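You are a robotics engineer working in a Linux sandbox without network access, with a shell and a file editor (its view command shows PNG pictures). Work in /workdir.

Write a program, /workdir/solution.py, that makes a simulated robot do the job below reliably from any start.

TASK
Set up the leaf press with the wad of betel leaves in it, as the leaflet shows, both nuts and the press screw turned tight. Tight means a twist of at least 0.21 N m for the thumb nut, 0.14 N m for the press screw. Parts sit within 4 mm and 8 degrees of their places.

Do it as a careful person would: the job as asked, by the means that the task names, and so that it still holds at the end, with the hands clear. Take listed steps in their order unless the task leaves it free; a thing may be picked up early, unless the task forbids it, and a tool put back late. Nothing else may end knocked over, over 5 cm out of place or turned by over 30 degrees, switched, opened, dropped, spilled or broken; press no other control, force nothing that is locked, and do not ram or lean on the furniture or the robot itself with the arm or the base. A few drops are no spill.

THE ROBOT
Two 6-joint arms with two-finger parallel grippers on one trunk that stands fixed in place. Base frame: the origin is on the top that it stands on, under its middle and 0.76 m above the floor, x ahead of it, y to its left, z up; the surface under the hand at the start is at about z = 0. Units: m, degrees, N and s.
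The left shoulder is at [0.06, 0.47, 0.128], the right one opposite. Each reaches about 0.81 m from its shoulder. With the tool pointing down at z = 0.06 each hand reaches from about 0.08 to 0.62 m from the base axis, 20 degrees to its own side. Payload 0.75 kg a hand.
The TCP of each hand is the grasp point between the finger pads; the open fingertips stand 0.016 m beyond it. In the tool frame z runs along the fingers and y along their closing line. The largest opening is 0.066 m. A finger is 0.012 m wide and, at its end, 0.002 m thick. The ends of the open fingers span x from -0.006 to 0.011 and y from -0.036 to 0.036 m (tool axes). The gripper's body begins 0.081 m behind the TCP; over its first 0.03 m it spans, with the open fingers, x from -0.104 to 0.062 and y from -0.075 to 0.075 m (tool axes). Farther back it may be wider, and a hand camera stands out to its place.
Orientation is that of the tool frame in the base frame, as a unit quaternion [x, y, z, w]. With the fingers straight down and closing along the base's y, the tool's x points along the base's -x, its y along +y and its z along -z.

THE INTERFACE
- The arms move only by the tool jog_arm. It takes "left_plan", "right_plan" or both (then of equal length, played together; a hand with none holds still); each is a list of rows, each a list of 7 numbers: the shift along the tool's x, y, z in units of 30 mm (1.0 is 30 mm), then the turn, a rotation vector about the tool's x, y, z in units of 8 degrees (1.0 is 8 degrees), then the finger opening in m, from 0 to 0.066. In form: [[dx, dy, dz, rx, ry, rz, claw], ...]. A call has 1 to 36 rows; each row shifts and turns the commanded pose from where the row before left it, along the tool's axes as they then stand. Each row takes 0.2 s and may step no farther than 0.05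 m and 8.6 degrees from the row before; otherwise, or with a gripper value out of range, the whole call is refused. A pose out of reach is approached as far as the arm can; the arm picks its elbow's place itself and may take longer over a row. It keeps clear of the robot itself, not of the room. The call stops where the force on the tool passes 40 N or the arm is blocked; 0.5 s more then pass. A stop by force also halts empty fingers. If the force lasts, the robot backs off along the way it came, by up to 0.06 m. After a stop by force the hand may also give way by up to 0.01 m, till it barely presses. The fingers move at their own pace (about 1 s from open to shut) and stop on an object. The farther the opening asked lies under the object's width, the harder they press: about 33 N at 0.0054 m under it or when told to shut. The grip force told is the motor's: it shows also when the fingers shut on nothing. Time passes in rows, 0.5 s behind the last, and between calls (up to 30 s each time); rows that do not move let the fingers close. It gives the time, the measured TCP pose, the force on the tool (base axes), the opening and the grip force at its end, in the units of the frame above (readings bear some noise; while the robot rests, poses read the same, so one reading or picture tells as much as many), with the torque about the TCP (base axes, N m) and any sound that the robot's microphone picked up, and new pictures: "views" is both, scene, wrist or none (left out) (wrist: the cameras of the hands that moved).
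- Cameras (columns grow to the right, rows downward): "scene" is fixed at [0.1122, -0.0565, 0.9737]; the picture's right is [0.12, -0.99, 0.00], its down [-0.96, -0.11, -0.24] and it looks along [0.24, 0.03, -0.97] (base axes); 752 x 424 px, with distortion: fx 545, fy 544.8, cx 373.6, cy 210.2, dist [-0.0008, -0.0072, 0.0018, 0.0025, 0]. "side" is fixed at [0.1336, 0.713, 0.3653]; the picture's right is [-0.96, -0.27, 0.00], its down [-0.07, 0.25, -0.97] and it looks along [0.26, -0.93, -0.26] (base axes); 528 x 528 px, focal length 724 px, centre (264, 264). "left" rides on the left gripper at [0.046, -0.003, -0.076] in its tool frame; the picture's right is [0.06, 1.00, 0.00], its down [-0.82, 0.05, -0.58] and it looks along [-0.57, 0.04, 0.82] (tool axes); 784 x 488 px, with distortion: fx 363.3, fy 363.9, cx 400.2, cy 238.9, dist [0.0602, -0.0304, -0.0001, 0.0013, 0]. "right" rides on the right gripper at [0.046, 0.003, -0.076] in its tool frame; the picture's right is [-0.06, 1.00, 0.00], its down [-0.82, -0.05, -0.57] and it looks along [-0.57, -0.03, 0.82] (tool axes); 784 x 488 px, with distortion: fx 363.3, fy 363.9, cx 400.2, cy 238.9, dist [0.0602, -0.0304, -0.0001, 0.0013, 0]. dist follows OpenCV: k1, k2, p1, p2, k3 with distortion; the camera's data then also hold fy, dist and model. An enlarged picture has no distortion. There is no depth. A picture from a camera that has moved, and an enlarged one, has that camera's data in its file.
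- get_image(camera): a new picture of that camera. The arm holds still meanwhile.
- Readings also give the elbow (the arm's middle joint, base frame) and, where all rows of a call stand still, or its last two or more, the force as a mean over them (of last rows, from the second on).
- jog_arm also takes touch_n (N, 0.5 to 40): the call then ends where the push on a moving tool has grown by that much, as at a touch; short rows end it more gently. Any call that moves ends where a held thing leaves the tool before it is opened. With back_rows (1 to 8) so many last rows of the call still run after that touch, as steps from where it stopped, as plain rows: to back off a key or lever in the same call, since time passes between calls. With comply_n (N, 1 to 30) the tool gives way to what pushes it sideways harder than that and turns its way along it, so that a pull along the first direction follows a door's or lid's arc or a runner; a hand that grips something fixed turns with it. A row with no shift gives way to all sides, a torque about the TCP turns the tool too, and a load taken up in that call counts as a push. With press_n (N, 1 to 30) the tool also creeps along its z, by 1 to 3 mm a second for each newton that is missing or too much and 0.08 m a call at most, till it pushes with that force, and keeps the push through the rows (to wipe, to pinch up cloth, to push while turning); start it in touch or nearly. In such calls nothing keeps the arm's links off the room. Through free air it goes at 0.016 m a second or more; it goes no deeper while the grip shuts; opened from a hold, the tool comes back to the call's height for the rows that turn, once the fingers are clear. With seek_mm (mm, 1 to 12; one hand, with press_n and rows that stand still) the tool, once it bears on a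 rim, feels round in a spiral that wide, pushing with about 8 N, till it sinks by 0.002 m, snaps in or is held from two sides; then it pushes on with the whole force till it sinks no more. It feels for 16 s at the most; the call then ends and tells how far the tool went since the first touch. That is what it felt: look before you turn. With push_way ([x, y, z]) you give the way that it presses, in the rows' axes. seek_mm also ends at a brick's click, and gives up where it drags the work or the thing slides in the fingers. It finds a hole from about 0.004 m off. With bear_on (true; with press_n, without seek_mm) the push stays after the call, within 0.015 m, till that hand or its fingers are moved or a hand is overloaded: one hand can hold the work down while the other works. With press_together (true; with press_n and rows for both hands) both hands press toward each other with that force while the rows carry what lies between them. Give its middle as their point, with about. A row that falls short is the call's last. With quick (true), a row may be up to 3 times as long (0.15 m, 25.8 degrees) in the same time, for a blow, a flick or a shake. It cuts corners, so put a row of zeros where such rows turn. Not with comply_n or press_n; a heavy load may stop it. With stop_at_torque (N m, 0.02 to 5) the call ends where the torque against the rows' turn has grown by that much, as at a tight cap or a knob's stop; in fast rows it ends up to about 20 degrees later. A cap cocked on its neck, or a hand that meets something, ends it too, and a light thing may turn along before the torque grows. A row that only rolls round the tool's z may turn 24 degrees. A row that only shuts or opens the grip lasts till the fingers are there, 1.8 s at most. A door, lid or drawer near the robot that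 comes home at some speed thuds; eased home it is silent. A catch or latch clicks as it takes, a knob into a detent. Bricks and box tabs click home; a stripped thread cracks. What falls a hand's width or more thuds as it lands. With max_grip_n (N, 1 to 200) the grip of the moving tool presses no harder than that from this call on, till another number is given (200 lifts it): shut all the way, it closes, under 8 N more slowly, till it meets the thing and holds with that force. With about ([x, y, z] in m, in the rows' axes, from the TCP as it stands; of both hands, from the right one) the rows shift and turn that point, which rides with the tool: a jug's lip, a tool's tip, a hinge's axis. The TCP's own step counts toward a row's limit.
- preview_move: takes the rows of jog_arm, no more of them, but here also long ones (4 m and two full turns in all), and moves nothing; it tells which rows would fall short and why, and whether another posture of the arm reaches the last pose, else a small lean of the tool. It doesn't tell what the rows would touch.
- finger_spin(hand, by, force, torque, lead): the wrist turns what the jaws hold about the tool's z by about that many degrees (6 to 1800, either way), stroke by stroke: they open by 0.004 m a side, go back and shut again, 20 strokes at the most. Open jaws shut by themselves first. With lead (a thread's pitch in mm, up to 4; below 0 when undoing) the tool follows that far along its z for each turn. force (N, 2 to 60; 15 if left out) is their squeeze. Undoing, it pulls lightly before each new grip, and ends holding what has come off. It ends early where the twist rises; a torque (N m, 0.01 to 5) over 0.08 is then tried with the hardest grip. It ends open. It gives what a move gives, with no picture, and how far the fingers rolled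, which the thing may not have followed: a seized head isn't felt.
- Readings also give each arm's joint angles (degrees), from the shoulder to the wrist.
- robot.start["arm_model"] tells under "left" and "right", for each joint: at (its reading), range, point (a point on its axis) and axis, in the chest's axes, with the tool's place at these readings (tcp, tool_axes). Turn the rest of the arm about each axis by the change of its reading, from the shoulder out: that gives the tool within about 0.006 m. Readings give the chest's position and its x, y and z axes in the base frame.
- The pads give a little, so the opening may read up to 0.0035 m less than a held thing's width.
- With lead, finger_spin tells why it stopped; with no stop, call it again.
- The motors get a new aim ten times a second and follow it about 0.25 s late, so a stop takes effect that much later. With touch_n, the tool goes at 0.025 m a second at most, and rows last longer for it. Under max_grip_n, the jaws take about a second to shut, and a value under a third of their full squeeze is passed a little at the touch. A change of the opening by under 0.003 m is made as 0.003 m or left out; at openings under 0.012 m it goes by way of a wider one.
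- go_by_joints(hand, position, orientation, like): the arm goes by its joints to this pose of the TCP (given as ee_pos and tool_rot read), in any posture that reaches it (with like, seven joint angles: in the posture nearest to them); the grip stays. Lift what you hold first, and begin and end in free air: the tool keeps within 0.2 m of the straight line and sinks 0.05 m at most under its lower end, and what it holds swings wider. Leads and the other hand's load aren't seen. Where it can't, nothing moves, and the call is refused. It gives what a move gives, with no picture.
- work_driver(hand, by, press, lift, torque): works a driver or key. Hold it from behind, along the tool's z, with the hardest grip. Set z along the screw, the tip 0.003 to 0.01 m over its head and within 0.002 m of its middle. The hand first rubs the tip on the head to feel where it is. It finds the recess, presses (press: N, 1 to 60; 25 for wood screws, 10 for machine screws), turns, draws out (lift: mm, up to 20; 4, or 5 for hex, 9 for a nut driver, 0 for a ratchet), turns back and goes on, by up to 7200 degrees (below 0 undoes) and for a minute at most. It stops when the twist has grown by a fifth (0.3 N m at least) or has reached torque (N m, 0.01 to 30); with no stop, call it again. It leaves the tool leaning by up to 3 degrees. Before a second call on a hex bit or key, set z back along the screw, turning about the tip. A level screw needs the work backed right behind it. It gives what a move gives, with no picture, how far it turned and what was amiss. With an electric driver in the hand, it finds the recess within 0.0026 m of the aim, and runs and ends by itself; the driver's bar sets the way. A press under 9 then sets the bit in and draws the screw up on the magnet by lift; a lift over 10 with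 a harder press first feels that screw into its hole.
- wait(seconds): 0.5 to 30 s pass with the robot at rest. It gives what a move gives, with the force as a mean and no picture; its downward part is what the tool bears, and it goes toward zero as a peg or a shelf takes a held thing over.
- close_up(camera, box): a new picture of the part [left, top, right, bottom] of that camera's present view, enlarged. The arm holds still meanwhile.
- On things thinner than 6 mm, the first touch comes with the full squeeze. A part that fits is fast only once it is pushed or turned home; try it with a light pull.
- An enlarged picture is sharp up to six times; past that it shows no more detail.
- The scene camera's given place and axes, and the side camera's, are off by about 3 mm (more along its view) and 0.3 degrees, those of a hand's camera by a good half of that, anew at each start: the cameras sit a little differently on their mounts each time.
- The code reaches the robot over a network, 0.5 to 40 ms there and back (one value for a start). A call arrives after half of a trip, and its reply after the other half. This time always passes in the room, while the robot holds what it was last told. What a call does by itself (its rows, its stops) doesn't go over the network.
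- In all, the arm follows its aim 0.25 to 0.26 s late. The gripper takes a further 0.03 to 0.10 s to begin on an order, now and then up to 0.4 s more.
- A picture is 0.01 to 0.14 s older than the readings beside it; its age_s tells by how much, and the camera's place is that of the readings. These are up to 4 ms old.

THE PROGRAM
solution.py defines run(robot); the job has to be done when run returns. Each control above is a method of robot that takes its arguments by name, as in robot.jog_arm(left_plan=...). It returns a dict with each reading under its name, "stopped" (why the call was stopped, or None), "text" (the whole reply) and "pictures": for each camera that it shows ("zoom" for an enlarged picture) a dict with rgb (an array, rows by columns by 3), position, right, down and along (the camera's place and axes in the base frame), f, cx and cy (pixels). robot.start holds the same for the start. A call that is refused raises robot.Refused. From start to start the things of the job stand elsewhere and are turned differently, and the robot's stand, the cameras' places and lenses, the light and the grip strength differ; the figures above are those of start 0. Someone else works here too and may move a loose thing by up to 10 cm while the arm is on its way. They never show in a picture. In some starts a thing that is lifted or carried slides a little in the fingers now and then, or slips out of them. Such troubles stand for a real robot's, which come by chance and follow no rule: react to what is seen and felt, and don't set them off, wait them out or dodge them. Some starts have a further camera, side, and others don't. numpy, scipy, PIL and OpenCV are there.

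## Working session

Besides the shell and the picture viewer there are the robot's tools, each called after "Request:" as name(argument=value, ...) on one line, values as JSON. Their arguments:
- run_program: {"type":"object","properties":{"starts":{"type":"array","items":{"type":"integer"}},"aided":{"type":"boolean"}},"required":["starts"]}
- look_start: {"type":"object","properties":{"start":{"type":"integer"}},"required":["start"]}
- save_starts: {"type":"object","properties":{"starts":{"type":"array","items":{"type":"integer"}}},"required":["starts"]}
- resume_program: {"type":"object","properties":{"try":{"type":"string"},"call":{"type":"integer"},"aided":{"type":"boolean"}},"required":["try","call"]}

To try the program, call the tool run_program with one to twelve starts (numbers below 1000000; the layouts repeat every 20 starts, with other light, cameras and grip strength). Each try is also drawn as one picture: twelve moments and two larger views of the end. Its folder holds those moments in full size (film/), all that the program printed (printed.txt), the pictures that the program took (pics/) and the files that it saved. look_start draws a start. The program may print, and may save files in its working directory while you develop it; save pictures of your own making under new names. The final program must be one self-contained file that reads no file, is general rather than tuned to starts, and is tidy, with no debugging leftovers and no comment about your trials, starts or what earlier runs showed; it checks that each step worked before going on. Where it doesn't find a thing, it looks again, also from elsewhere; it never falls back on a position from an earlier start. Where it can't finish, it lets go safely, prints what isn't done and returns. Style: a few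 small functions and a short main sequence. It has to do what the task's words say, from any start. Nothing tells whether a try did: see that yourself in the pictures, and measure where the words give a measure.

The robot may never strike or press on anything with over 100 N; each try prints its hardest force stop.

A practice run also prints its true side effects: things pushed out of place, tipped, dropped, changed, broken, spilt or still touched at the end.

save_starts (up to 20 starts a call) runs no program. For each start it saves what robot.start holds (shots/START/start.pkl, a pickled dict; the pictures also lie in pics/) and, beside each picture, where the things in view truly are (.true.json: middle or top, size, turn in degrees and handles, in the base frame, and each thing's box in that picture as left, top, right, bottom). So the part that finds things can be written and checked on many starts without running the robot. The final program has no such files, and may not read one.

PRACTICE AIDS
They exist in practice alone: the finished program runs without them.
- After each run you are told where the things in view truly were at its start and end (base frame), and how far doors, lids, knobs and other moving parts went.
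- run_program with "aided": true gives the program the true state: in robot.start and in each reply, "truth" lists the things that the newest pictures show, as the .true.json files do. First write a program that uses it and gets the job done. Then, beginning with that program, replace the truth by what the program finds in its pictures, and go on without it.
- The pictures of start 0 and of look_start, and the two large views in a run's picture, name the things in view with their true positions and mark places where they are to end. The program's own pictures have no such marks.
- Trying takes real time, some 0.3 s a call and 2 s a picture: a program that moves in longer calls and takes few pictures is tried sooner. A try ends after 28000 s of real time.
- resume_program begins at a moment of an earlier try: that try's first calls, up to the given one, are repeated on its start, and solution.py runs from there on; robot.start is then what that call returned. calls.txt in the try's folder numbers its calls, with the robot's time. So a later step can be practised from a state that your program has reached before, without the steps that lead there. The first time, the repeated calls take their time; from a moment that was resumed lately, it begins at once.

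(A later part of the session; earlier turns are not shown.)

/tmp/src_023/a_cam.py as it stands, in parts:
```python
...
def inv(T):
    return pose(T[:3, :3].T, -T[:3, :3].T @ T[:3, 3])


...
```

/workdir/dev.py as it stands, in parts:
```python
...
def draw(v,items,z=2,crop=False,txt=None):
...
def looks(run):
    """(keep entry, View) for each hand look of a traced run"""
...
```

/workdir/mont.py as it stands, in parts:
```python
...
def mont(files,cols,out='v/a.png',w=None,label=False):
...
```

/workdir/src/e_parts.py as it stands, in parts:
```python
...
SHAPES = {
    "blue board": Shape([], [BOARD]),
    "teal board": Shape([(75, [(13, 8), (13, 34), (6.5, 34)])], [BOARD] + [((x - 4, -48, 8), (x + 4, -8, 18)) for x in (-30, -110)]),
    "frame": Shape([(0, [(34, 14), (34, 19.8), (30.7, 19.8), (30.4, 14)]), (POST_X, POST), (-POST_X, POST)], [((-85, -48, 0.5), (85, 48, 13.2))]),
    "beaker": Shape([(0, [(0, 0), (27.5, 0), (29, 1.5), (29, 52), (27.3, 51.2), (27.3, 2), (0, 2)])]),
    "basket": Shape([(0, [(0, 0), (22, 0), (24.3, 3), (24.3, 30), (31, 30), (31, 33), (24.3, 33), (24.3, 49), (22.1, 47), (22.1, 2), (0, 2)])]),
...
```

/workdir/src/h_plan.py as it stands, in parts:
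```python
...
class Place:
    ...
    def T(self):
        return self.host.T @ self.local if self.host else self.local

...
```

Request:
run_program(starts=[20,22,26,36,37,33], aided=true)

```text
start 20: the program ran to its end; ended at 1220 s after 765 calls; force stops 0; side effects: none; picture: runs/025_start20/film.png
truly, at the start (base frame, m): leaf press frame middle [0.325, -0.035, 0.072], turned -57.0 degrees; juice beaker middle [0.239, 0.132, 0.034], turned 110.0 degrees; strainer basket middle [0.321, 0.149, 0.033], turned -89.0 degrees; betel leaf wad middle [0.485, 0.177, 0.017], turned 10.0 degrees; piston middle [0.474, 0.084, 0.027], turned 63.0 degrees; crossbar middle [0.2, -0.274, 0.019], turned 168.0 degrees; thumb nut middle [0.378, -0.257, 0.015], turned 36.0 degrees; thumb nut middle [0.393, -0.191, 0.015], turned -28.0 degrees; press screw middle [0.5, -0.254, 0.029], turned 112.0 degrees; strainer board middle [0.346, 0.15, 0.004], turned -89.0 degrees; crossbar board middle [0.355, -0.238, 0.017], turned -90.0 degrees; steel cup of fennel seeds middle [0.38, -0.35, 0.02], turned -90.0 degrees; fresh betel leaf middle [0.397, 0.316, 0.005], its own corners [[0.359, 0.355, 0.005], [0.345, 0.306, 0.006], [0.402, 0.29, 0.005], [0.416, 0.337, 0.004]], 100% lying open; fresh betel leaf middle [0.321, 0.355, 0.005], its own corners [[0.297, 0.298, 0.004], [0.355, 0.304, 0.005], [0.325, 0.42, 0.004], [0.321, 0.42, 0.004]], 100% lying open; steel cup of rock sugar middle [0.47, -0.355, 0.02], turned -90.0 degrees; steel thali middle [0.37, 0.36, 0.012], turned -90.0 degrees
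truly, at the end (base frame, m): leaf press frame middle [0.322, -0.036, 0.072], turned -59.0 degrees; juice beaker middle [0.322, -0.037, 0.042], turned 30.0 degrees; strainer basket middle [0.322, -0.037, 0.063], turned -168.0 degrees; betel leaf wad middle [0.326, -0.038, 0.051], turned 147.0 degrees; piston middle [0.323, -0.037, 0.082], turned 58.0 degrees; crossbar middle [0.321, -0.036, 0.124], turned 121.0 degrees; thumb nut middle [0.29, 0.018, 0.134], turned 41.0 degrees; thumb nut middle [0.353, -0.089, 0.134], turned -40.0 degrees; press screw middle [0.321, -0.036, 0.138], turned -8.0 degrees; napkin middle [0.31, 0.585, 0.002], its own corners [[0.233, 0.653, 0.001], [0.232, 0.647, 0.002], [0.237, 0.648, 0.003], [0.239, 0.65, 0.004]], 27% lying open; steel cup of cardamom pods middle [0.415, -0.435, 0.02], turned -90.0 degrees; steel cup of fennel seeds middle [0.38, -0.35, 0.02], turned -90.0 degrees; fresh betel leaf middle [0.321, 0.355, 0.005], its own corners [[0.297, 0.298, 0.004], [0.355, 0.304, 0.005], [0.325, 0.42, 0.004], [0.321, 0.42, 0.004]], 100% lying open; fresh betel leaf middle [0.399, 0.394, 0.005], its own corners [[0.341, 0.411, 0.004], [0.356, 0.352, 0.006], [0.412, 0.362, 0.005], [0.395, 0.429, 0.004]], 100% lying open; side plate middle [0.31, -0.635, 0.01], turned -90.0 degrees; steel thali middle [0.37, 0.36, 0.012], turned -90.0 degrees
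Trying again: the piston isn't where it was.

start 22: the program ran to its end; ended at 1172 s after 745 calls; force stops 0; side effects: none; picture: runs/025_start22/film.png
truly, at the start (base frame, m): leaf press frame middle [0.342, -0.062, 0.072], turned -102.0 degrees; juice beaker middle [0.246, 0.085, 0.032], turned 153.0 degrees; strainer basket middle [0.33, 0.15, 0.033], turned -90.0 degrees; betel leaf wad middle [0.498, 0.185, 0.017], turned 174.0 degrees; piston middle [0.499, 0.125, 0.03], turned -124.0 degrees; crossbar middle [0.285, -0.266, 0.025], turned 0.0 degrees; thumb nut middle [0.186, -0.206, 0.008], turned 6.0 degrees; thumb nut middle [0.236, -0.186, 0.015], turned -56.0 degrees; press screw middle [0.481, -0.183, 0.029], turned 23.0 degrees; strainer board middle [0.355, 0.15, 0.004], turned -90.0 degrees; crossbar board middle [0.355, -0.238, 0.017], turned -90.0 degrees; steel cup of fennel seeds middle [0.38, -0.35, 0.02], turned -90.0 degrees; steel cup of rock sugar middle [0.47, -0.355, 0.02], turned -90.0 degrees; fresh betel leaf middle [0.397, 0.316, 0.005], its own corners [[0.359, 0.355, 0.005], [0.345, 0.306, 0.006], [0.402, 0.29, 0.005], [0.416, 0.337, 0.004]], 100% lying open; fresh betel leaf middle [0.321, 0.355, 0.005], its own corners [[0.297, 0.298, 0.004], [0.355, 0.304, 0.005], [0.325, 0.42, 0.004], [0.321, 0.42, 0.004]], 100% lying open; steel cup of cardamom pods middle [0.415, -0.435, 0.02], turned -90.0 degrees
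truly, at the end (base frame, m): leaf press frame middle [0.342, -0.062, 0.072], turned -102.0 degrees; juice beaker middle [0.343, -0.062, 0.042], turned 97.0 degrees; strainer basket middle [0.343, -0.062, 0.063], turned -19.0 degrees; betel leaf wad middle [0.343, -0.064, 0.051], turned 66.0 degrees; piston middle [0.344, -0.063, 0.082], turned -86.0 degrees; crossbar middle [0.342, -0.062, 0.124], turned -102.0 degrees; thumb nut middle [0.354, -0.002, 0.134], turned -118.0 degrees; thumb nut middle [0.33, -0.123, 0.134], turned -121.0 degrees; press screw middle [0.443, -0.152, 0.015], turned 3.0 degrees; napkin middle [0.31, 0.585, 0.002], its own corners [[0.233, 0.653, 0.001], [0.232, 0.647, 0.002], [0.237, 0.648, 0.003], [0.239, 0.65, 0.004]], 27% lying open; fresh betel leaf middle [0.321, 0.355, 0.005], its own corners [[0.297, 0.298, 0.004], [0.355, 0.304, 0.005], [0.325, 0.42, 0.004], [0.321, 0.42, 0.004]], 100% lying open; steel cup of cardamom pods middle [0.415, -0.435, 0.02], turned -90.0 degrees; fresh betel leaf middle [0.399, 0.394, 0.005], its own corners [[0.341, 0.411, 0.004], [0.356, 0.352, 0.006], [0.412, 0.362, 0.005], [0.395, 0.429, 0.004]], 100% lying open; steel thali middle [0.37, 0.36, 0.012], turned -90.0 degrees; steel cup of fennel seeds middle [0.38, -0.35, 0.02], turned -90.0 degrees; side plate middle [0.31, -0.635, 0.01], turned -90.0 degrees
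Trying again: the frame has moved.
Trying again: the frame and the boards aren't to be seen.
Trying again: the frame and the boards aren't to be seen.
Trying again: the frame and the boards aren't to be seen.
Stopped: the frame and the boards aren't to be seen. Not done: screw

start 26: the program ran to its end; ended at 1833 s after 1101 calls; force stops 0; side effects: none; picture: runs/025_start26/film.png
truly, at the start (base frame, m): leaf press frame middle [0.299, 0.063, 0.072], turned -82.0 degrees; juice beaker middle [0.187, 0.247, 0.034], turned -89.0 degrees; strainer basket middle [0.348, 0.233, 0.033], turned -22.0 degrees; betel leaf wad middle [0.435, 0.19, 0.014], turned -74.0 degrees; piston middle [0.26, 0.235, 0.03], turned -140.0 degrees; crossbar middle [0.207, -0.148, 0.025], turned -1.0 degrees; thumb nut middle [0.131, -0.102, 0.01], turned -30.0 degrees; thumb nut middle [0.324, -0.081, 0.015], turned 161.0 degrees; press screw middle [0.445, -0.088, 0.029], turned 165.0 degrees; crossbar board middle [0.309, -0.127, 0.017], turned -91.0 degrees; leaflet middle [0.597, 0.01, 0.133], turned -90.0 degrees; steel cup of fennel seeds middle [0.33, -0.25, 0.02], turned -90.0 degrees; strainer board middle [0.302, 0.248, 0.004], turned -89.0 degrees; steel cup of rock sugar middle [0.42, -0.255, 0.02], turned -90.0 degrees; steel cup of cardamom pods middle [0.365, -0.335, 0.02], turned -90.0 degrees; fresh betel leaf middle [0.347, 0.416, 0.005], its own corners [[0.309, 0.455, 0.005], [0.295, 0.406, 0.006], [0.352, 0.39, 0.005], [0.366, 0.437, 0.004]], 100% lying open
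truly, at the end (base frame, m): leaf press frame middle [0.299, 0.063, 0.072], turned -82.0 degrees; juice beaker middle [0.3, 0.062, 0.042], turned -15.0 degrees; strainer basket middle [0.299, 0.063, 0.063], turned -66.0 degrees; betel leaf wad middle [0.302, 0.06, 0.051], turned -79.0 degrees; piston middle [0.3, 0.063, 0.082], turned -147.0 degrees; crossbar middle [0.299, 0.064, 0.124], turned -82.0 degrees; thumb nut middle [0.307, 0.002, 0.134], turned -147.0 degrees; thumb nut middle [0.29, 0.125, 0.134], turned 54.0 degrees; press screw middle [0.299, 0.064, 0.138], turned -132.0 degrees; strainer board middle [0.302, 0.248, 0.004], turned -89.0 degrees; side plate middle [0.26, -0.535, 0.01], turned -90.0 degrees; crossbar board middle [0.309, -0.127, 0.017], turned -91.0 degrees; steel cup of cardamom pods middle [0.365, -0.335, 0.02], turned -90.0 degrees; leaflet middle [0.597, 0.01, 0.133], turned -90.0 degrees; lid middle [0.51, -0.55, 0.059], turned -12.0 degrees; steel cup of fennel seeds middle [0.33, -0.25, 0.02], turned -90.0 degrees
Trying again: no way to bring the screw to its place.
dev cap

start 36: the program ran to its end; ended at 921 s after 335 calls; force stops 0; side effects: none; picture: runs/025_start36/film.png
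truly, at the start (base frame, m): leaf press frame middle [0.301, -0.105, 0.072], turned -99.0 degrees; juice beaker middle [0.232, 0.09, 0.034], turned -41.0 degrees; strainer basket middle [0.335, 0.036, 0.03], turned 83.0 degrees; betel leaf wad middle [0.409, 0.074, 0.017], turned 31.0 degrees; piston middle [0.354, 0.125, 0.03], turned 179.0 degrees; crossbar middle [0.205, -0.331, 0.019], turned -10.0 degrees; thumb nut middle [0.267, -0.252, 0.015], turned -15.0 degrees; thumb nut middle [0.511, -0.248, 0.015], turned -162.0 degrees; press screw middle [0.404, -0.19, 0.031], turned 43.0 degrees; strainer board middle [0.358, 0.099, 0.004], turned -90.0 degrees; crossbar board middle [0.355, -0.288, 0.017], turned -90.0 degrees; steel cup of fennel seeds middle [0.38, -0.4, 0.02], turned -90.0 degrees; steel cup of rock sugar middle [0.47, -0.405, 0.02], turned -90.0 degrees; fresh betel leaf middle [0.397, 0.266, 0.005], its own corners [[0.359, 0.305, 0.005], [0.345, 0.256, 0.006], [0.402, 0.24, 0.005], [0.416, 0.287, 0.004]], 100% lying open; fresh betel leaf middle [0.321, 0.305, 0.005], its own corners [[0.297, 0.248, 0.004], [0.355, 0.254, 0.005], [0.324, 0.37, 0.004], [0.321, 0.37, 0.004]], 100% lying open; steel cup of cardamom pods middle [0.415, -0.485, 0.02], turned -90.0 degrees
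truly, at the end (base frame, m): leaf press frame middle [0.301, -0.105, 0.072], turned -99.0 degrees; juice beaker middle [0.089, 0.172, 0.029], turned 17.0 degrees; strainer basket middle [0.335, 0.036, 0.03], turned 83.0 degrees; betel leaf wad middle [0.409, 0.074, 0.017], turned 31.0 degrees; piston middle [0.354, 0.125, 0.03], turned 179.0 degrees; crossbar middle [0.205, -0.331, 0.019], turned -10.0 degrees; thumb nut middle [0.267, -0.252, 0.015], turned -15.0 degrees; thumb nut middle [0.511, -0.248, 0.015], turned -162.0 degrees; press screw middle [0.404, -0.19, 0.031], turned 43.0 degrees; crossbar board middle [0.355, -0.288, 0.017], turned -90.0 degrees; steel cup of fennel seeds middle [0.38, -0.4, 0.02], turned -90.0 degrees; steel cup of rock sugar middle [0.489, -0.399, 0.02], turned -88.0 degrees; steel cup of cardamom pods middle [0.415, -0.485, 0.02], turned -90.0 degrees; napkin middle [0.31, 0.535, 0.002], its own corners [[0.233, 0.603, 0.001], [0.232, 0.597, 0.002], [0.237, 0.598, 0.003], [0.239, 0.6, 0.004]], 27% lying open; lid middle [0.6, -0.53, 0.093], turned -102.0 degrees; fresh betel leaf middle [0.399, 0.344, 0.005], its own corners [[0.341, 0.361, 0.004], [0.356, 0.302, 0.006], [0.412, 0.312, 0.005], [0.395, 0.379, 0.004]], 100% lying open
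Trying again: the beaker left the fingers.
Trying again: the beaker isn't to be found.
Trying again: the fingers missed the beaker.
Trying again: the beaker isn't to be found.
Trying again: the beaker isn't where it was.
Trying again: the beaker isn't where it was.
Trying again: the beaker isn't where it was.
dev cap

start 37: the program ran to its end; ended at 389 s after 227 calls; force stops 0; side effects: none; picture: runs/025_start37/film.png
truly, at the start (base frame, m): leaf press frame middle [0.296, -0.051, 0.072], turned -112.0 degrees; juice beaker middle [0.189, 0.117, 0.034], turned 93.0 degrees; strainer basket middle [0.296, 0.136, 0.033], turned -89.0 degrees; betel leaf wad middle [0.364, 0.12, 0.017], turned 173.0 degrees; piston middle [0.44, 0.138, 0.03], turned -89.0 degrees; crossbar middle [0.197, -0.296, 0.016], turned 0.0 degrees; thumb nut middle [0.154, -0.176, 0.008], turned -31.0 degrees; thumb nut middle [0.438, -0.285, 0.015], turned 89.0 degrees; press screw middle [0.34, -0.196, 0.029], turned 103.0 degrees; strainer board middle [0.32, 0.136, 0.004], turned -89.0 degrees; crossbar board middle [0.305, -0.238, 0.017], turned -90.0 degrees; steel cup of fennel seeds middle [0.33, -0.35, 0.02], turned -90.0 degrees; fresh betel leaf middle [0.347, 0.316, 0.005], its own corners [[0.309, 0.355, 0.005], [0.295, 0.306, 0.006], [0.352, 0.29, 0.005], [0.366, 0.337, 0.004]], 100% lying open; leaflet middle [0.599, -0.105, 0.133], turned -91.0 degrees; steel cup of rock sugar middle [0.42, -0.355, 0.02], turned -90.0 degrees; fresh betel leaf middle [0.271, 0.355, 0.005], its own corners [[0.247, 0.298, 0.004], [0.305, 0.304, 0.005], [0.275, 0.42, 0.004], [0.271, 0.42, 0.004]], 100% lying open
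truly, at the end (base frame, m): leaf press frame middle [0.296, -0.051, 0.072], turned -112.0 degrees; juice beaker middle [0.297, -0.052, 0.042], turned 97.0 degrees; strainer basket middle [0.299, -0.051, 0.063], turned -165.0 degrees; betel leaf wad middle [0.302, -0.054, 0.051], turned -118.0 degrees; piston middle [0.299, -0.051, 0.082], turned -130.0 degrees; crossbar middle [0.197, -0.296, 0.016], turned 0.0 degrees; thumb nut middle [0.154, -0.176, 0.008], turned -31.0 degrees; thumb nut middle [0.438, -0.285, 0.015], turned 89.0 degrees; press screw middle [0.34, -0.196, 0.029], turned 103.0 degrees; fresh betel leaf middle [0.349, 0.394, 0.005], its own corners [[0.291, 0.411, 0.004], [0.306, 0.352, 0.006], [0.362, 0.362, 0.005], [0.345, 0.429, 0.004]], 100% lying open; steel cup of cardamom pods middle [0.365, -0.435, 0.02], turned -90.0 degrees; fresh betel leaf middle [0.271, 0.355, 0.005], its own corners [[0.247, 0.298, 0.004], [0.305, 0.304, 0.005], [0.275, 0.42, 0.004], [0.271, 0.42, 0.004]], 100% lying open; napkin middle [0.26, 0.585, 0.002], its own corners [[0.183, 0.653, 0.001], [0.182, 0.647, 0.002], [0.187, 0.648, 0.003], [0.189, 0.65, 0.004]], 27% lying open; steel thali middle [0.32, 0.36, 0.012], turned -90.0 degrees; steel cup of fennel seeds middle [0.33, -0.35, 0.02], turned -90.0 degrees; side plate middle [0.26, -0.635, 0.01], turned -90.0 degrees
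Trying again: no way to bring the wad to its place.
Trying again: no way to bring the crossbar to its place.
Trying again: no way to bring the crossbar to its place.
Trying again: no way to bring the crossbar to its place.
Stopped: no way to bring the crossbar to its place. Not done: crossbar, nut, nut, screw

start 33: the program ran to its end; ended at 1301 s after 918 calls; force stops 0; side effects: none; picture: runs/025_start33/film.png
truly, at the start (base frame, m): leaf press frame middle [0.277, -0.048, 0.072], turned -97.0 degrees; juice beaker middle [0.131, 0.13, 0.031], turned -77.0 degrees; strainer basket middle [0.25, 0.151, 0.033], turned -5.0 degrees; betel leaf wad middle [0.348, 0.178, 0.017], turned 11.0 degrees; piston middle [0.435, 0.084, 0.027], turned -151.0 degrees; crossbar middle [0.204, -0.263, 0.025], turned -2.0 degrees; thumb nut middle [0.182, -0.175, 0.011], turned 161.0 degrees; thumb nut middle [0.393, -0.264, 0.015], turned -130.0 degrees; press screw middle [0.312, -0.201, 0.029], turned 88.0 degrees; crossbar board middle [0.274, -0.237, 0.017], turned -92.0 degrees; steel cup of fennel seeds middle [0.33, -0.35, 0.02], turned -90.0 degrees; strainer board middle [0.305, 0.15, 0.004], turned -90.0 degrees; steel cup of rock sugar middle [0.42, -0.355, 0.02], turned -90.0 degrees; steel cup of cardamom pods middle [0.365, -0.435, 0.02], turned -90.0 degrees; leaflet middle [0.597, -0.082, 0.133], turned -90.0 degrees; fresh betel leaf middle [0.347, 0.316, 0.005], its own corners [[0.309, 0.355, 0.005], [0.295, 0.306, 0.006], [0.352, 0.29, 0.005], [0.366, 0.337, 0.004]], 100% lying open
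truly, at the end (base frame, m): leaf press frame middle [0.277, -0.048, 0.072], turned -97.0 degrees; juice beaker middle [0.278, -0.049, 0.042], turned -38.0 degrees; strainer basket middle [0.279, -0.049, 0.063], turned 7.0 degrees; betel leaf wad middle [0.28, -0.049, 0.051], turned 12.0 degrees; piston middle [0.28, -0.05, 0.082], turned -149.0 degrees; crossbar middle [0.278, -0.049, 0.124], turned -97.0 degrees; thumb nut middle [0.287, 0.016, 0.146], turned 119.0 degrees; thumb nut middle [0.27, -0.11, 0.134], turned -139.0 degrees; press screw middle [0.31, -0.201, 0.029], turned 176.0 degrees; steel cup of cardamom pods middle [0.365, -0.435, 0.02], turned -90.0 degrees; steel cup of fennel seeds middle [0.33, -0.35, 0.02], turned -90.0 degrees; fresh betel leaf middle [0.349, 0.394, 0.005], its own corners [[0.291, 0.411, 0.004], [0.306, 0.352, 0.006], [0.362, 0.362, 0.005], [0.345, 0.429, 0.004]], 100% lying open; fresh betel leaf middle [0.271, 0.355, 0.005], its own corners [[0.247, 0.298, 0.004], [0.305, 0.304, 0.005], [0.274, 0.42, 0.004], [0.271, 0.42, 0.004]], 100% lying open; steel thali middle [0.32, 0.36, 0.012], turned -90.0 degrees; side plate middle [0.26, -0.635, 0.01], turned -90.0 degrees; steel cup of rock sugar middle [0.42, -0.355, 0.02], turned -90.0 degrees
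Trying again: the nut isn't to be found.
Trying again: the nut isn't where it was.
Trying again: the nut isn't where it was.
Trying again: the nut isn't where it was.
Stopped: the nut isn't where it was. Not done: nut, screw
```

```bash
cd /workdir; ls runs | tail -8; grep -n "MOUNT\|TIGHTEN\|PRINT\|END" runs/025_start20/log.txt; SKIP="travel" ./lg 025_start20 600 800 | cut -c1-200 | tail -110
```

```text
023_start28
024_start25
025_start20
025_start22
025_start26
025_start33
025_start36
025_start37
11:  9 === MOUNT beaker t 9 cpu 23s
42: 49 === MOUNT basket t 83 cpu 33s
74: 92 === MOUNT wad t 134 cpu 42s
107:139 === MOUNT piston t 185 cpu 50s
117:145 PRINT Trying again: the piston isn't where it was.
198:259 === MOUNT crossbar t 340 cpu 84s
232:295 === MOUNT nut t 397 cpu 98s
266:336 === TIGHTEN nut
351:436 === MOUNT nut t 641 cpu 115s
384:473 === TIGHTEN nut
471:586 === MOUNT screw t 907 cpu 132s
504:627 === TIGHTEN screw
585:730 === TIGHTEN screw
611:765 END cpu 171s mem 350
610   look r check_hand learnt [-0.2 0.1 0.3][0.0 -0.0 -0.0] | screw [321, -35, 174] y3 t1
610    fit check_hand screw 0.40/0.85 [0.0 0.0 0.0][0.0 0.0 -0.0] 
614   ease left 1.0 [0.4 0.7 -1.0][0.5 -0.4 -0.1] 4.3/1.3/2 1.9/1.0/1 -0.4/2.3/1 1.0/0.8/-4
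617   ease left 0.4 [-0.2 0.4 -0.4][-0.0 0.3 -0.3] 6.6/0.9/1 2.9/0.7/1 0.4/0.4/1
620   ease left 6.8 [0.7 -0.1 -6.8][-0.3 -0.5 -0.2] 7.6/0.7/2 6.5/0.8/6 6.8/0.7/10
622   fingers let_go 51 -> 50.5 0.1 [-0.0 0.1 0.5][0.0 -0.2 0.1]
625   look r look_at learnt [-0.3 -0.1 -0.5][-0.1 0.1 0.0] | screw [321, -36, 148] y4 t0
627   look r look_at learnt [-0.0 0.2 0.1][0.1 -0.0 -0.0] | screw [321, -36, 148] y4 t0
627  inspect screw 0.39 0.30 0.28 0.27 best [325.5 -44.1 117.4] t2 y123 lost: []
627 === TIGHTEN screw
629   look r approach learnt [0.1 -0.2 0.0][-0.1 -0.0 0.0] | screw [321, -36, 148] y4 t0
629    fit approach screw 0.50/1.00 [-1.7 -0.8 3.3][-0.7 0.9 0.3] 
630   roll grip -169 J6 -141.5 twist -0.14 w56.7 F [1.7 3.1 3.3] [2.3 1.9 -0.0] 
631   look r grip learnt [-0.6 -0.3 0.2][-0.1 0.1 -0.1] | frame [322, -36, 72] y-59 t0; screw [321, -36, 148] y4 t0
631    fit grip screw 0.29/1.00 [1.4 0.7 3.1][-0.3 0.9 0.3] 
644   ease left -1.2 [-0.2 0.1 1.2][-0.0 0.2 -0.4] 23.4/3.0/4 18.2/1.0/4 11.5/0.8/4 6.4/0.4/3 1.6/0.9/3 2.7/1.5/-3 -3.2/3.8/-0 9.2/1.3/-4 -0.2/1.5/3 6.4/1.0/-3 2.6/0.8/1 2.9/0.8/-4 -1.2/0.2/3
646   fingers clasp 0 -> 40.9 19.2 [-0.0 -0.4 0.4][-0.1 -0.0 0.3]
647   roll tighten 284 J6 140.5 twist 0.13 w40.9 F [3.7 4.4 0.3] [-0.3 1.2 -1.2] 
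649   fingers release 57 -> 57.0 0.1 [-0.5 0.2 0.1][0.1 0.1 0.1]
650   roll grip -282 J6 -141.7 twist -0.08 w57.0 F [-2.9 -6.6 -2.6] [0.3 -1.7 0.6] 
651   look r grip learnt [-0.2 0.3 0.0][0.0 0.0 0.0] | frame [322, -36, 72] y-59 t0; screw [321, -36, 147] y82 t0
651    fit grip screw 0.32/1.00 [-0.2 -0.4 -0.4][-0.3 -0.0 18.1] 
653   ease left 0.8 [0.5 -0.9 -0.8][-0.0 -0.1 -0.3] 3.8/1.3/-3 0.8/1.0/3
655   fingers clasp 0 -> 40.6 19.3 [0.4 -0.3 0.1][-0.1 -0.1 0.1]
656   roll tighten 284 J6 141.0 twist 0.10 w40.6 F [2.2 2.3 0.1] [0.2 0.3 -0.8] 
658   fingers release 57 -> 56.7 0.0 [-0.3 0.3 -0.4][0.2 0.2 0.0]
659   roll grip -283 J6 -142.1 twist -0.09 w56.7 F [0.5 0.3 -1.0] [-0.3 -1.6 0.2] 
660   look r grip learnt [0.2 -0.1 -0.2][-0.0 -0.0 -0.1] | frame [322, -36, 72] y-59 t0; screw [321, -36, 146] y157 t0
660    fit grip screw 0.28/1.00 [-0.2 -0.1 0.2][-0.3 0.1 15.2] 
662   ease left -1.7 [1.0 0.5 1.7][0.0 -0.0 -0.3] 5.5/0.8/-4 -1.7/1.2/2
664   fingers clasp 0 -> 40.9 19.7 [-0.2 0.3 -1.7][-0.0 -0.0 0.2]
665   roll tighten 284 J6 140.9 twist 0.10 w41.2 F [1.1 1.6 0.5] [1.2 -0.5 -0.7] 
667   fingers release 57 -> 57.0 0.0 [-0.4 0.3 -0.0][0.1 0.1 0.2]
668   roll grip -283 J6 -141.8 twist -0.08 w57.0 F [0.0 -1.5 -1.0] [0.0 -1.2 -0.6] 
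669   look r grip learnt [-0.1 0.0 0.1][0.0 -0.0 0.0] | frame [322, -36, 72] y-59 t0; screw [321, -36, 144] y-127 t0
669    fit grip screw 0.37/1.00 [-0.1 0.0 0.0][-0.1 0.1 15.8] 
672   ease left -1.2 [0.4 -0.4 1.2][-0.1 -0.1 -0.4] 3.1/2.4/-4 1.5/0.7/2 -1.2/0.5/4
674   fingers clasp 0 -> 40.6 18.9 [0.1 -0.7 0.4][-0.2 -0.0 0.1]
675   roll tighten 284 J6 140.9 twist 0.07 w40.6 F [1.0 0.8 0.3] [-0.3 0.4 -1.0] 
677   fingers release 57 -> 56.7 0.1 [-0.5 0.2 -0.1][-0.1 0.1 0.2]
678   roll grip -283 J6 -141.7 twist -0.09 w56.7 F [3.2 6.4 2.6] [0.5 -0.0 -0.2] 
679   look r grip learnt [-0.1 -0.1 -0.1][-0.0 0.1 0.0] | frame [322, -36, 72] y-59 t0; screw [321, -36, 143] y-49 t0
679    fit grip screw 0.36/1.00 [-0.3 -0.1 0.3][-0.1 0.1 18.1] 
679   ease left -0.8 [0.6 -0.6 0.8][0.0 0.0 0.2] 
681   fingers clasp 0 -> 40.9 19.1 [0.4 -0.7 -0.2][0.1 0.0 0.2]
682   roll tighten 284 J6 141.6 twist 0.11 w41.2 F [4.2 5.8 2.2] [-0.4 0.7 -0.8] 
684   fingers release 57 -> 57.0 0.0 [-0.4 0.4 -0.1][-0.0 -0.0 0.2]
685   roll grip -283 J6 -141.6 twist -0.04 w57.0 F [1.3 2.3 -0.4] [-0.1 -1.0 -1.4] 
686   look r grip learnt [0.1 0.2 0.1][0.0 -0.0 -0.0] | frame [322, -36, 72] y-59 t0; screw [321, -36, 142] y27 t0
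686    fit grip screw 0.38/1.00 [0.1 -0.2 0.2][-0.1 -0.0 16.4] 
686   ease left -1.9 [1.1 -0.2 2.0][0.2 -0.0 0.2] 
688   fingers clasp 0 -> 40.9 19.4 [-0.7 -0.7 0.1][-0.4 0.2 0.2]
689   roll tighten 284 J6 141.7 twist 0.08 w40.9 F [5.4 6.5 5.6] [1.5 -0.3 -1.2] 
691   fingers release 57 -> 56.7 0.0 [-0.4 0.4 -0.1][0.2 0.1 0.2]
692   roll grip -284 J6 -142.0 twist -0.06 w56.7 F [0.9 1.0 0.4] [-0.1 -1.6 0.1] 
693   look r grip learnt [-0.1 -0.4 -0.2][-0.1 0.1 -0.1] | frame [322, -36, 72] y-59 t0; screw [321, -36, 140] y105 t0
693    fit grip screw 0.34/0.99 [0.3 0.1 0.1][-0.1 0.1 17.6] 
695   ease left 1.0 [0.4 -0.5 -0.9][-0.0 -0.1 -0.1] 5.5/0.7/-3 1.0/0.6/2
697   fingers clasp 0 -> 40.9 19.2 [0.2 -0.8 -0.2][0.0 0.0 -0.0]
698   roll tighten 284 J6 141.1 twist 0.11 w40.6 F [1.3 -2.3 0.2] [-0.7 0.7 -0.8] 
700   fingers release 57 -> 56.7 0.0 [-0.8 -0.9 0.0][-0.3 0.3 -0.0]
701   roll grip -283 J6 -142.2 twist -0.07 w56.7 F [0.7 2.1 1.5] [0.3 0.4 -0.5] 
702   look r grip learnt [0.1 0.1 0.1][0.0 -0.0 0.0] | frame [322, -36, 72] y-59 t0; screw [321, -36, 139] y-180 t0
702    fit grip screw 0.34/1.00 [-0.3 0.0 0.4][0.1 0.0 15.0] 
702   ease left 0.4 [1.3 -0.1 -0.4][0.2 -0.3 -0.2] 
704   fingers clasp 0 -> 40.9 19.2 [0.2 -0.5 -0.1][-0.0 0.1 0.1]
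705    ! jog_arm {'stop_at_torque': 0.1} {'stopped': 'stopped in row 24 (right hand): the torque grew by the amount asked; the commanded pose is now the measured one'}
705   roll tighten 284 J6 36.5 twist -0.25 w40.9 F [1.8 5.5 4.4] [0.5 0.6 -0.6] STOP
707   fingers release 57 -> 57.0 0.0 [-0.0 -0.1 0.0][-0.0 0.0 0.7]
708   roll grip -15 J6 21.2 twist -0.08 w57.0 F [1.5 2.2 0.7] [-0.0 -0.5 0.1] 
709   look r grip learnt [0.5 0.3 0.3][0.1 -0.1 0.1] | frame [322, -36, 72] y-59 t0; screw [321, -36, 138] y2 t0
709    fit grip screw 0.44/0.98 [-2.7 -1.1 0.5][0.0 -0.1 1.9] 
714   ease left 0.6 [-1.1 0.3 -0.6][-0.1 0.1 0.2] 2.5/0.5/3 -3.3/0.9/1 7.3/1.0/-3 3.0/0.8/2 0.6/1.1/2
716   fingers clasp 0 -> 40.6 33.7 [0.0 0.5 -0.0][0.1 -0.1 0.1]
717   roll wrench 2 J6 21.1 twist 0.31 w40.6 F [2.2 3.3 -0.3] [0.0 -0.1 0.0] 
718   roll wrench 2 J6 23.0 twist 0.27 w40.6 F [1.3 2.7 0.3] [0.1 0.0 -0.0] 
719   roll wrench 2 J6 25.4 twist 0.29 w40.6 F [1.4 3.0 -0.1] [0.0 0.0 0.0] 
720   roll wrench 2 J6 27.1 twist 0.32 w40.6 F [1.4 2.4 -0.2] [0.0 -0.1 0.0] 
722   fingers release 57 -> 57.3 0.0 [0.3 0.2 -0.0][0.0 -0.1 0.1]
724   look r sits learnt [-0.1 -0.0 -0.0][0.0 0.0 -0.0] | frame [322, -36, 72] y-59 t0; screw [321, -36, 138] y-5 t0
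726   look r look_at learnt [0.1 0.2 -0.6][-0.0 -0.1 0.0] | screw [321, -36, 138] y-5 t0
726    fit sits screw 0.38/1.00 [-0.9 -0.6 4.0][0.5 -0.6 -5.5] 
726  sits screw False
728   look r look_at learnt [0.1 -0.1 0.0][0.0 -0.0 -0.0] | screw [321, -36, 138] y-5 t0
730   look r look_at learnt [0.1 -0.3 0.1][-0.0 -0.0 -0.0] | screw [321, -36, 138] y-5 t0
730  inspect screw 0.35 0.23 0.22 0.13 best [325.1 -45.2 107.7] t2 y-126 lost: []
730 === TIGHTEN screw
732   look r approach learnt [-0.0 0.0 0.1][0.0 0.0 0.0] | screw [321, -36, 138] y-5 t0
732    fit approach screw 0.37/1.00 [-1.4 0.8 2.8][0.5 0.9 0.4] 
733   roll grip -212 J6 -141.5 twist -0.07 w57.3 F [-3.1 -6.8 -2.4] [1.5 0.6 -0.3] 
734   look r grip learnt [-0.5 0.2 0.1][-0.0 0.1 -0.0] | frame [322, -36, 72] y-59 t0; screw [321, -36, 138] y-5 t0
734    fit grip screw 0.26/1.00 [1.6 -0.1 2.9][0.1 0.8 0.4] 
741   ease left -1.0 [0.0 0.4 1.0][0.1 0.0 -0.1] 27.4/0.8/2 20.9/1.6/3 12.1/1.1/3 6.6/0.8/3 4.0/0.7/3 1.2/0.8/3 -1.0/0.4/2
743   fingers clasp 0 -> 40.9 18.5 [-0.8 0.8 -0.4][0.3 -0.2 0.1]
744    ! jog_arm {'stop_at_torque': 0.1} {'stopped': 'stopped in row 2 (right hand): the torque grew by the amount asked; the commanded pose is now the measured one'}
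744   roll tighten 284 J6 -140.7 twist -0.32 w40.9 F [0.3 2.4 1.0] [-0.0 -0.0 0.0] STOP
746   fingers release 57 -> 57.0 0.0 [-0.5 -0.4 0.4][-0.1 0.1 0.2]
747   roll grip -15 J6 -156.1 twist -0.09 w57.0 F [1.3 1.4 -0.4] [0.4 0.4 0.1] 
748   look r grip learnt [-0.1 -0.2 -0.1][-0.1 0.1 0.0] | frame [322, -36, 72] y-59 t0; screw [321, -36, 138] y-7 t0
748    fit grip screw 0.32/1.00 [-0.2 0.6 -1.0][0.1 0.1 -1.5] 
752   ease left 0.1 [0.5 0.0 -0.1][-0.1 -0.1 -0.4] -2.6/0.6/3 6.5/0.5/-2 4.8/1.5/2 0.1/0.5/2
754   fingers clasp 0 -> 40.9 33.1 [0.2 -0.2 0.1][-0.2 -0.2 -0.0]
755   roll wrench 2 J6 -155.8 twist 0.34 w40.9 F [-0.3 -1.5 -0.1] [0.0 -0.0 -0.1] 
757   fingers release 57 -> 56.7 0.0 [-0.3 0.1 -0.2][-0.1 0.2 0.5]
759   look r sits learnt [-0.0 -0.0 0.3][0.0 0.0 0.1] | frame [322, -36, 72] y-59 t0; screw [321, -36, 138] y-8 t0
761   look r look_at learnt [0.4 0.3 -0.4][0.2 0.1 -0.1] | screw [321, -36, 138] y-8 t0
761    fit sits screw 0.29/1.00 [-0.5 0.5 0.5][1.2 1.3 -8.9] 
761  sits screw True
763   fingers back_off 67 -> 65.7 0.1 [-0.2 -0.1 0.4][-0.0 0.1 0.4]
765 END cpu 171s mem 350
```

View /workdir/runs/025_start20/film.png

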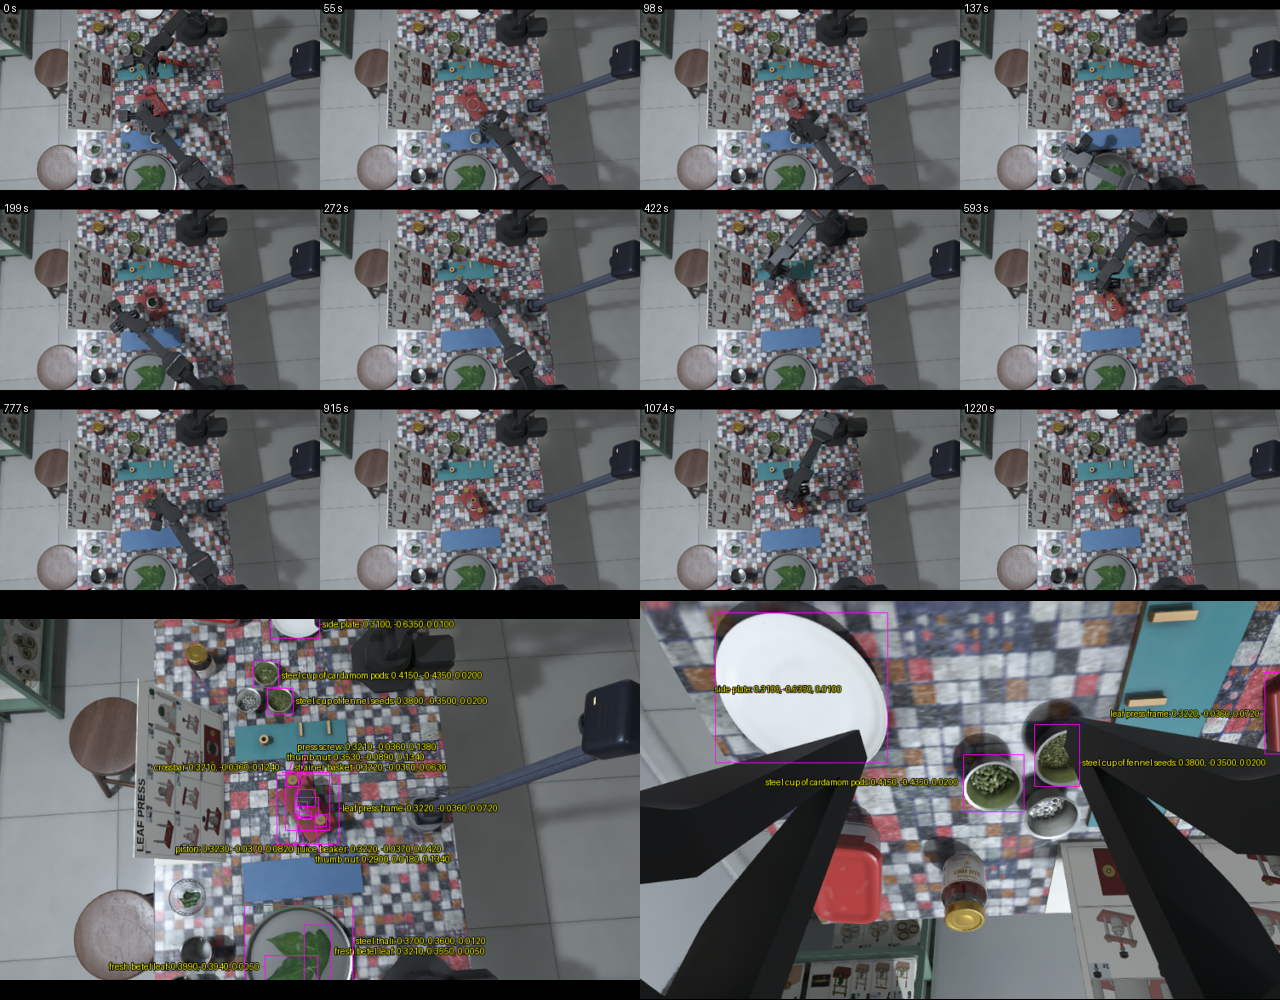

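```bash
cd /workdir && grep -n "MOUNT\|TIGHTEN\|PRINT\|END" runs/025_start22/log.txt; ./lg 025_start22 540 760 | cut -c1-220 | tail -95
```

```text
11:  9 === MOUNT beaker t 8 cpu 23s
55: 71 === MOUNT basket t 121 cpu 45s
88:110 === MOUNT wad t 182 cpu 56s
148:181 === MOUNT piston t 282 cpu 73s
182:230 === MOUNT crossbar t 340 cpu 81s
221:279 === MOUNT nut t 424 cpu 98s
254:331 === TIGHTEN nut
338:428 === MOUNT nut t 680 cpu 115s
369:472 === TIGHTEN nut
462:603 === MOUNT screw t 973 cpu 131s
508:657 PRINT Trying again: the frame has moved.
514:682 PRINT Trying again: the frame and the boards aren't to be seen.
518:703 PRINT Trying again: the frame and the boards aren't to be seen.
522:724 PRINT Trying again: the frame and the boards aren't to be seen.
526:745 PRINT Stopped: the frame and the boards aren't to be seen. Not done: screw
527:745 END cpu 251s mem 388
574   fingers clasp 0 -> 26.9 19.0 [0.0 1.1 0.8][-0.1 0.1 0.2]
575    ! jog_arm {'stop_at_torque': 0.1} {'stopped': 'stopped in row 3 (right hand): the torque grew by the amount asked; the commanded pose is now the measured one'}
575   roll tighten 284 J6 -123.9 twist -0.25 w25.6 F [0.0 -0.2 -1.2] [2.5 0.2 -0.4] STOP
577   fingers release 40 -> 39.4 0.1 [-0.6 -0.2 0.2][0.2 0.1 0.2]
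578   roll grip -15 J6 -139.2 twist -0.04 w39.4 F [-4.2 -7.1 -3.4] [-0.5 -0.9 0.0] 
579   look r grip learnt [0.0 0.1 -0.1][0.0 -0.0 0.0] | frame [342, -62, 72] y-102 t0; nut [354, -2, 134] y-110 t0; nut [330, -123, 134] y-121 t0
579    fit grip nut 0.56/0.93 [-0.0 0.1 -0.1][0.0 -0.0 -0.0] 
582   ease left 0.0 [0.8 -0.2 -0.0][-0.1 -0.2 -0.4] -0.3/3.8/3 4.4/0.5/-4 0.0/0.9/2
584   fingers clasp 0 -> 26.9 32.7 [0.2 -0.4 0.2][0.0 -0.0 -0.0]
585   roll wrench 2 J6 -139.0 twist 0.24 w26.9 F [2.0 1.6 0.5] [-0.2 0.0 -0.0] 
586   roll wrench 2 J6 -136.7 twist 0.20 w26.6 F [-5.2 -8.2 -2.6] [-0.4 0.3 -0.2] 
587   roll wrench 2 J6 -134.7 twist 0.18 w26.2 F [-0.9 -2.6 0.1] [-0.4 0.0 0.0] 
588   roll wrench 2 J6 -132.9 twist 0.15 w26.2 F [0.6 1.0 -0.4] [-0.4 0.0 0.1] 
589   roll wrench 2 J6 -130.8 twist 0.12 w25.9 F [0.1 2.1 -0.3] [0.2 0.2 -0.0] 
590   roll wrench 2 J6 -128.8 twist 0.12 w25.6 F [-1.4 -3.1 -0.7] [-0.4 0.2 0.0] 
591   roll wrench 2 J6 -126.8 twist 0.24 w25.3 F [2.7 5.4 0.8] [-0.0 0.1 -0.2] 
592   roll wrench 2 J6 -125.0 twist 0.25 w25.3 F [2.5 5.5 0.4] [-0.2 0.1 -0.1] 
593   roll wrench 2 J6 -122.9 twist 0.30 w25.3 F [-0.7 -1.7 -0.2] [-0.1 0.2 0.0] 
594   roll wrench 2 J6 -120.7 twist 0.36 w25.3 F [0.1 -1.0 -0.5] [-0.1 0.2 -0.0] 
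595   roll wrench 2 J6 -118.9 twist 0.39 w25.3 F [-0.9 -2.1 -0.3] [-0.2 0.0 0.2] 
596   roll wrench 2 J6 -116.9 twist 0.34 w25.3 F [3.9 6.2 0.7] [0.0 0.2 0.0] 
597   roll wrench 2 J6 -115.1 twist 0.43 w25.3 F [3.5 5.6 0.1] [-0.1 0.1 0.0] 
599   fingers release 40 -> 40.3 0.0 [-0.5 -0.3 0.4][-0.2 -0.0 0.3]
601   look r sits learnt [-0.2 -0.4 -0.3][-0.1 0.1 -0.1] | frame [342, -62, 72] y-102 t0; nut [354, -2, 134] y-118 t0; nut [330, -123, 134] y-121 t0
602   travel r look_at [394.2 -79.3 203.8] tilt 17 miss [-1.3 1.5 0.3][0.2 -0.6 -0.9]
603   look r look_at learnt [-0.5 -0.0 -0.3][-0.0 0.2 0.1] | nut [354, -2, 134] y-118 t0; nut [330, -123, 134] y-121 t0
603    fit confirm frame 0.42/0.36 [-1.2 -0.1 0.0][0.0 -0.0 0.2] 
603    fit sits nut 0.60/0.93 [-0.3 -0.2 -0.4][0.7 1.5 0.2] 
603  sits nut True
603 === MOUNT screw t 973 cpu 131s
604   travel r look_at [501.1 -224.7 110.7] tilt 0 miss [-3.8 -1.3 -1.0][-0.4 -0.1 -0.8]
605   look r look_at learnt [-0.3 0.9 0.5][0.1 -0.0 0.1] | screw [480, -181, 29] y119 t90
606   travel r look_at [458.5 -244.4 93.0] tilt 17 miss [-2.7 -1.3 0.5][-0.6 -0.3 -0.7]
607   look r look_at learnt [-0.4 0.6 -0.1][0.0 0.1 0.1] | screw [480, -181, 29] y119 t90
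607    fit confirm teal board 0.45/0.33 [-1.3 -0.7 -0.0][-0.0 0.0 0.0] 
607  inspect screw 0.37 0.37 0.24 0.16 best [501.9 -163.2 28.4] t89 y-66 lost: []
607  route screw right lean 60 h47 SEAT 0.2s
608   travel r approach [439.2 -200.1 68.9] tilt 29 miss [-1.1 -2.3 -1.9][-0.7 -0.1 -0.8]
609   look r approach learnt [0.3 0.3 0.3][0.2 0.0 -0.2] | screw [480, -181, 29] y119 t90
609    fit approach screw 0.45/1.00 [-1.6 -1.0 1.4][1.1 1.1 -0.4] 
616   ease left 0.1 [0.0 -0.5 -0.3][-0.0 -0.3 0.2] 29.5/1.6/0 23.8/2.3/2 17.5/0.9/1 11.9/1.0/2 5.0/1.4/-0 1.7/0.7/1 0.1/0.6/1
618   fingers clasp 0 -> 41.3 18.8 [0.3 0.2 0.4][0.1 -0.1 0.4]
619   look r check_hand learnt [-0.1 -0.1 -0.1][-0.0 0.0 -0.0] | screw [481, -170, 21] y81 t66
619    fit check_hand screw 0.20/0.92 [-1.4 0.9 7.1][15.6 11.4 -8.7] loose
619    fit check_hand screw 0.15/0.84 [0.9 -0.8 -0.0][-15.6 -0.2 8.8] 
620  route screw right lean 60 h47 SEAT 0.0s
621   travel r lower [347.4 -64.6 213.8] tilt 60 miss [-1.2 2.6 -0.8][-0.3 -0.0 -0.6]
622   look r check_hand learnt [1.6 -0.1 -0.4][0.1 -0.1 -0.3] | screw [346, -52, 182] y-20 t27
622    fit check_hand screw 0.19/0.84 [0.9 -0.2 0.6][-0.6 1.5 1.6] loose
622    fit check_hand screw 0.18/0.84 [0.6 0.2 0.0][-0.8 0.8 1.2] 
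625   ease left -0.4 [-0.0 -0.4 0.4][0.1 -0.2 -0.3] 8.7/0.5/2 2.8/1.1/2 -0.4/0.4/1
626   look r check_hand learnt [-0.3 0.1 -0.1][0.0 0.1 -0.0] | screw [342, -49, 165] y-19 t26
626    fit check_hand screw 0.20/0.88 [0.7 0.9 4.7][-18.4 9.1 15.6] loose
633   ease left 0.6 [0.2 -0.1 -0.6][0.2 0.1 -0.0] 4.4/1.2/-3 1.6/1.8/-4 0.3/1.2/-4 0.8/1.1/-3 7.0/0.6/-3 3.1/1.7/2 0.6/0.3/-1
635   ease left 7.1 [0.2 -0.1 -7.1][-1.0 -0.0 0.1] 7.2/0.3/5 7.1/0.3/10
637    ! jog_arm {'press_n': 6, 'seek_mm': 4, 'push_way': [-0.7567393055987023, -0.08218819661299945, 0.6485296629295354]} {'stopped': 'stopped in row 4 (right hand): it sank and bears again, or is held from two sides; t
637   seek moved [4.0 -4.1 -20.2][1.3 0.1 0.3]
637   ease left -9.8 [-3.8 3.9 9.8][-2.4 0.1 -0.7] 
638   ease left 3.9 [-4.2 3.9 -3.9][-2.8 -0.1 -0.7] 3.9/5.7/6
640    ! jog_arm {} {'heard': 'thud'}
640   fingers let_go 51 -> 50.9 0.0 [0.1 -0.0 0.1][-0.0 -0.0 0.0]
642   travel r look_at [293.7 -84.3 240.7] tilt 0 miss [0.3 0.2 0.3][0.3 0.3 0.1]
643   look r look_at learnt [0.2 -0.5 -0.5][-0.1 0.0 -0.0] | screw [443, -152, 15] y3 t71
644   travel r look_at [336.7 -110.6 240.7] tilt 0 miss [0.2 0.2 -3.2][-0.1 0.0 0.0]
645   look r look_at learnt [0.1 -0.4 0.2][-0.1 -0.0 -0.0] | screw [443, -152, 15] y3 t71
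645  inspect screw 0.19 0.18 0.12 0.10 best [316.7 -66.8 72.0] t174 y-158 lost: ['screw']
646   travel r use [250.0 -470.0 270.0] tilt 0 miss [5.1 1.7 -1.3][-1.3 0.4 -0.1]
653    search survey frame 0.17 0.12 0.10 0.09 best [319.0 -68.2 0.0] t0 y73 
653  survey sightings frame [342, -62, 72] y-102 t0; beaker [343, -62, 42] y97 t0; basket [343, -62, 63] y-19 t0; wad [343, -64, 51] y66 t0; piston [344, -63, 82] y-86 t0; crossbar [342, -62, 124] y-102 t0; nut [354, -2,
653    search sightings screw 0.26 0.22 0.22 0.21 best [287.3 -145.7 27.5] t98 y-48 
654   travel r look_at [268.4 -195.1 103.4] tilt 0 miss [3.2 1.0 -3.4][-0.2 0.4 0.2]
655   look r look_at learnt [0.5 0.3 0.5][-0.1 -0.1 0.0] | screw [443, -152, 15] y3 t71
656   travel r look_at [220.1 -180.9 103.4] tilt 0 miss [-0.3 0.9 -3.4][-0.2 0.5 0.2]
657   look r look_at learnt [-0.1 0.6 -0.0][0.1 0.1 0.0] | screw [443, -152, 15] y3 t71
657    fit confirm frame 0.11/0.57 [4.2 1.1 0.0][0.0 0.0 -1.8] 
657 PRINT Trying again: the frame has moved.
659   fingers back_off 61 -> 61.1 0.1 [0.5 -0.8 0.3][-0.3 -0.1 -0.0]
661   travel r use [250.0 -470.0 270.0] tilt 0 miss [5.4 -0.9 -0.6][-1.2 0.4 -0.0]
668    search survey frame 0.12 0.11 0.10 0.09 best [318.2 -68.8 0.0] t0 y72 -> None
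675    search survey frame 0.12 0.11 0.10 0.09 best [315.7 -68.0 -0.0] t0 y91 -> None
682    search survey frame 0.13 0.11 0.10 0.09 best [316.9 -69.9 0.0] t0 y71 -> None
682 PRINT Trying again: the frame and the boards aren't to be seen.
689    search survey frame 0.14 0.11 0.10 0.10 best [318.9 -68.3 0.0] t0 y72 -> None
696    search survey frame 0.12 0.11 0.10 0.09 best [317.4 -69.4 0.0] t0 y71 -> None
703    search survey frame 0.13 0.11 0.10 0.09 best [317.9 -69.1 0.0] t0 y72 -> None
703 PRINT Trying again: the frame and the boards aren't to be seen.
710    search survey frame 0.12 0.11 0.10 0.09 best [318.1 -68.9 0.0] t0 y72 -> None
717    search survey frame 0.13 0.11 0.10 0.09 best [318.5 -68.7 0.0] t0 y72 -> None
724    search survey frame 0.12 0.11 0.10 0.09 best [317.1 -69.7 0.0] t0 y71 -> None
724 PRINT Trying again: the frame and the boards aren't to be seen.
731    search survey frame 0.13 0.11 0.10 0.09 best [318.6 -69.4 0.0] t0 y71 -> None
738    search survey frame 0.12 0.11 0.10 0.09 best [317.8 -68.9 0.0] t0 y72 -> None
745    search survey frame 0.12 0.12 0.10 0.10 best [315.6 -67.9 -0.0] t0 y91 -> None
745 PRINT Stopped: the frame and the boards aren't to be seen. Not done: screw
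745 END cpu 251s mem 388
```

```bash
cd /workdir && cat > t_tmp.py <<'E'
from dev import *
ims=[]
for k,get in looks('025_start22'):
    if k['call'] in (607,609,619,622):
        v=get(); items=[(SHAPES[a],T) for a,T in k['things'] if a=='screw']
        if k['held']: items=[(SHAPES['screw'],v.T@inv(k['eye'])@k['held'][1])]
        ims.append(draw(v,items,z=1,txt=str(k['call'])))
mont(ims,2)
E
./py t_tmp.py; cat mont.py
```

```text
import cv2,numpy as np,sys
def mont(files,cols,out='v/a.png',w=None,label=False):
    ims=[cv2.imread(f) if isinstance(f,str) else f for f in files]
    if w: ims=[cv2.resize(i,(w,int(i.shape[0]*w/i.shape[1])),interpolation=cv2.INTER_AREA) for i in ims]
    H=max(i.shape[0] for i in ims);W=max(i.shape[1] for i in ims)
    rows=(len(ims)+cols-1)//cols
    M=np.zeros((rows*H,cols*W,3),np.uint8)
    for k,i in enumerate(ims):
        i=i.copy()
        if label and isinstance(files[k],str): cv2.putText(i,files[k].split('/')[-1][:-4],(4,14),0,.5,(0,255,255),1)
        M[k//cols*H:k//cols*H+i.shape[0],k%cols*W:k%cols*W+i.shape[1]]=i
    cv2.imwrite(out,M)
if __name__=='__main__':
    mont(sys.argv[3:],int(sys.argv[1]),w=int(sys.argv[2]) or None,label=True)
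```

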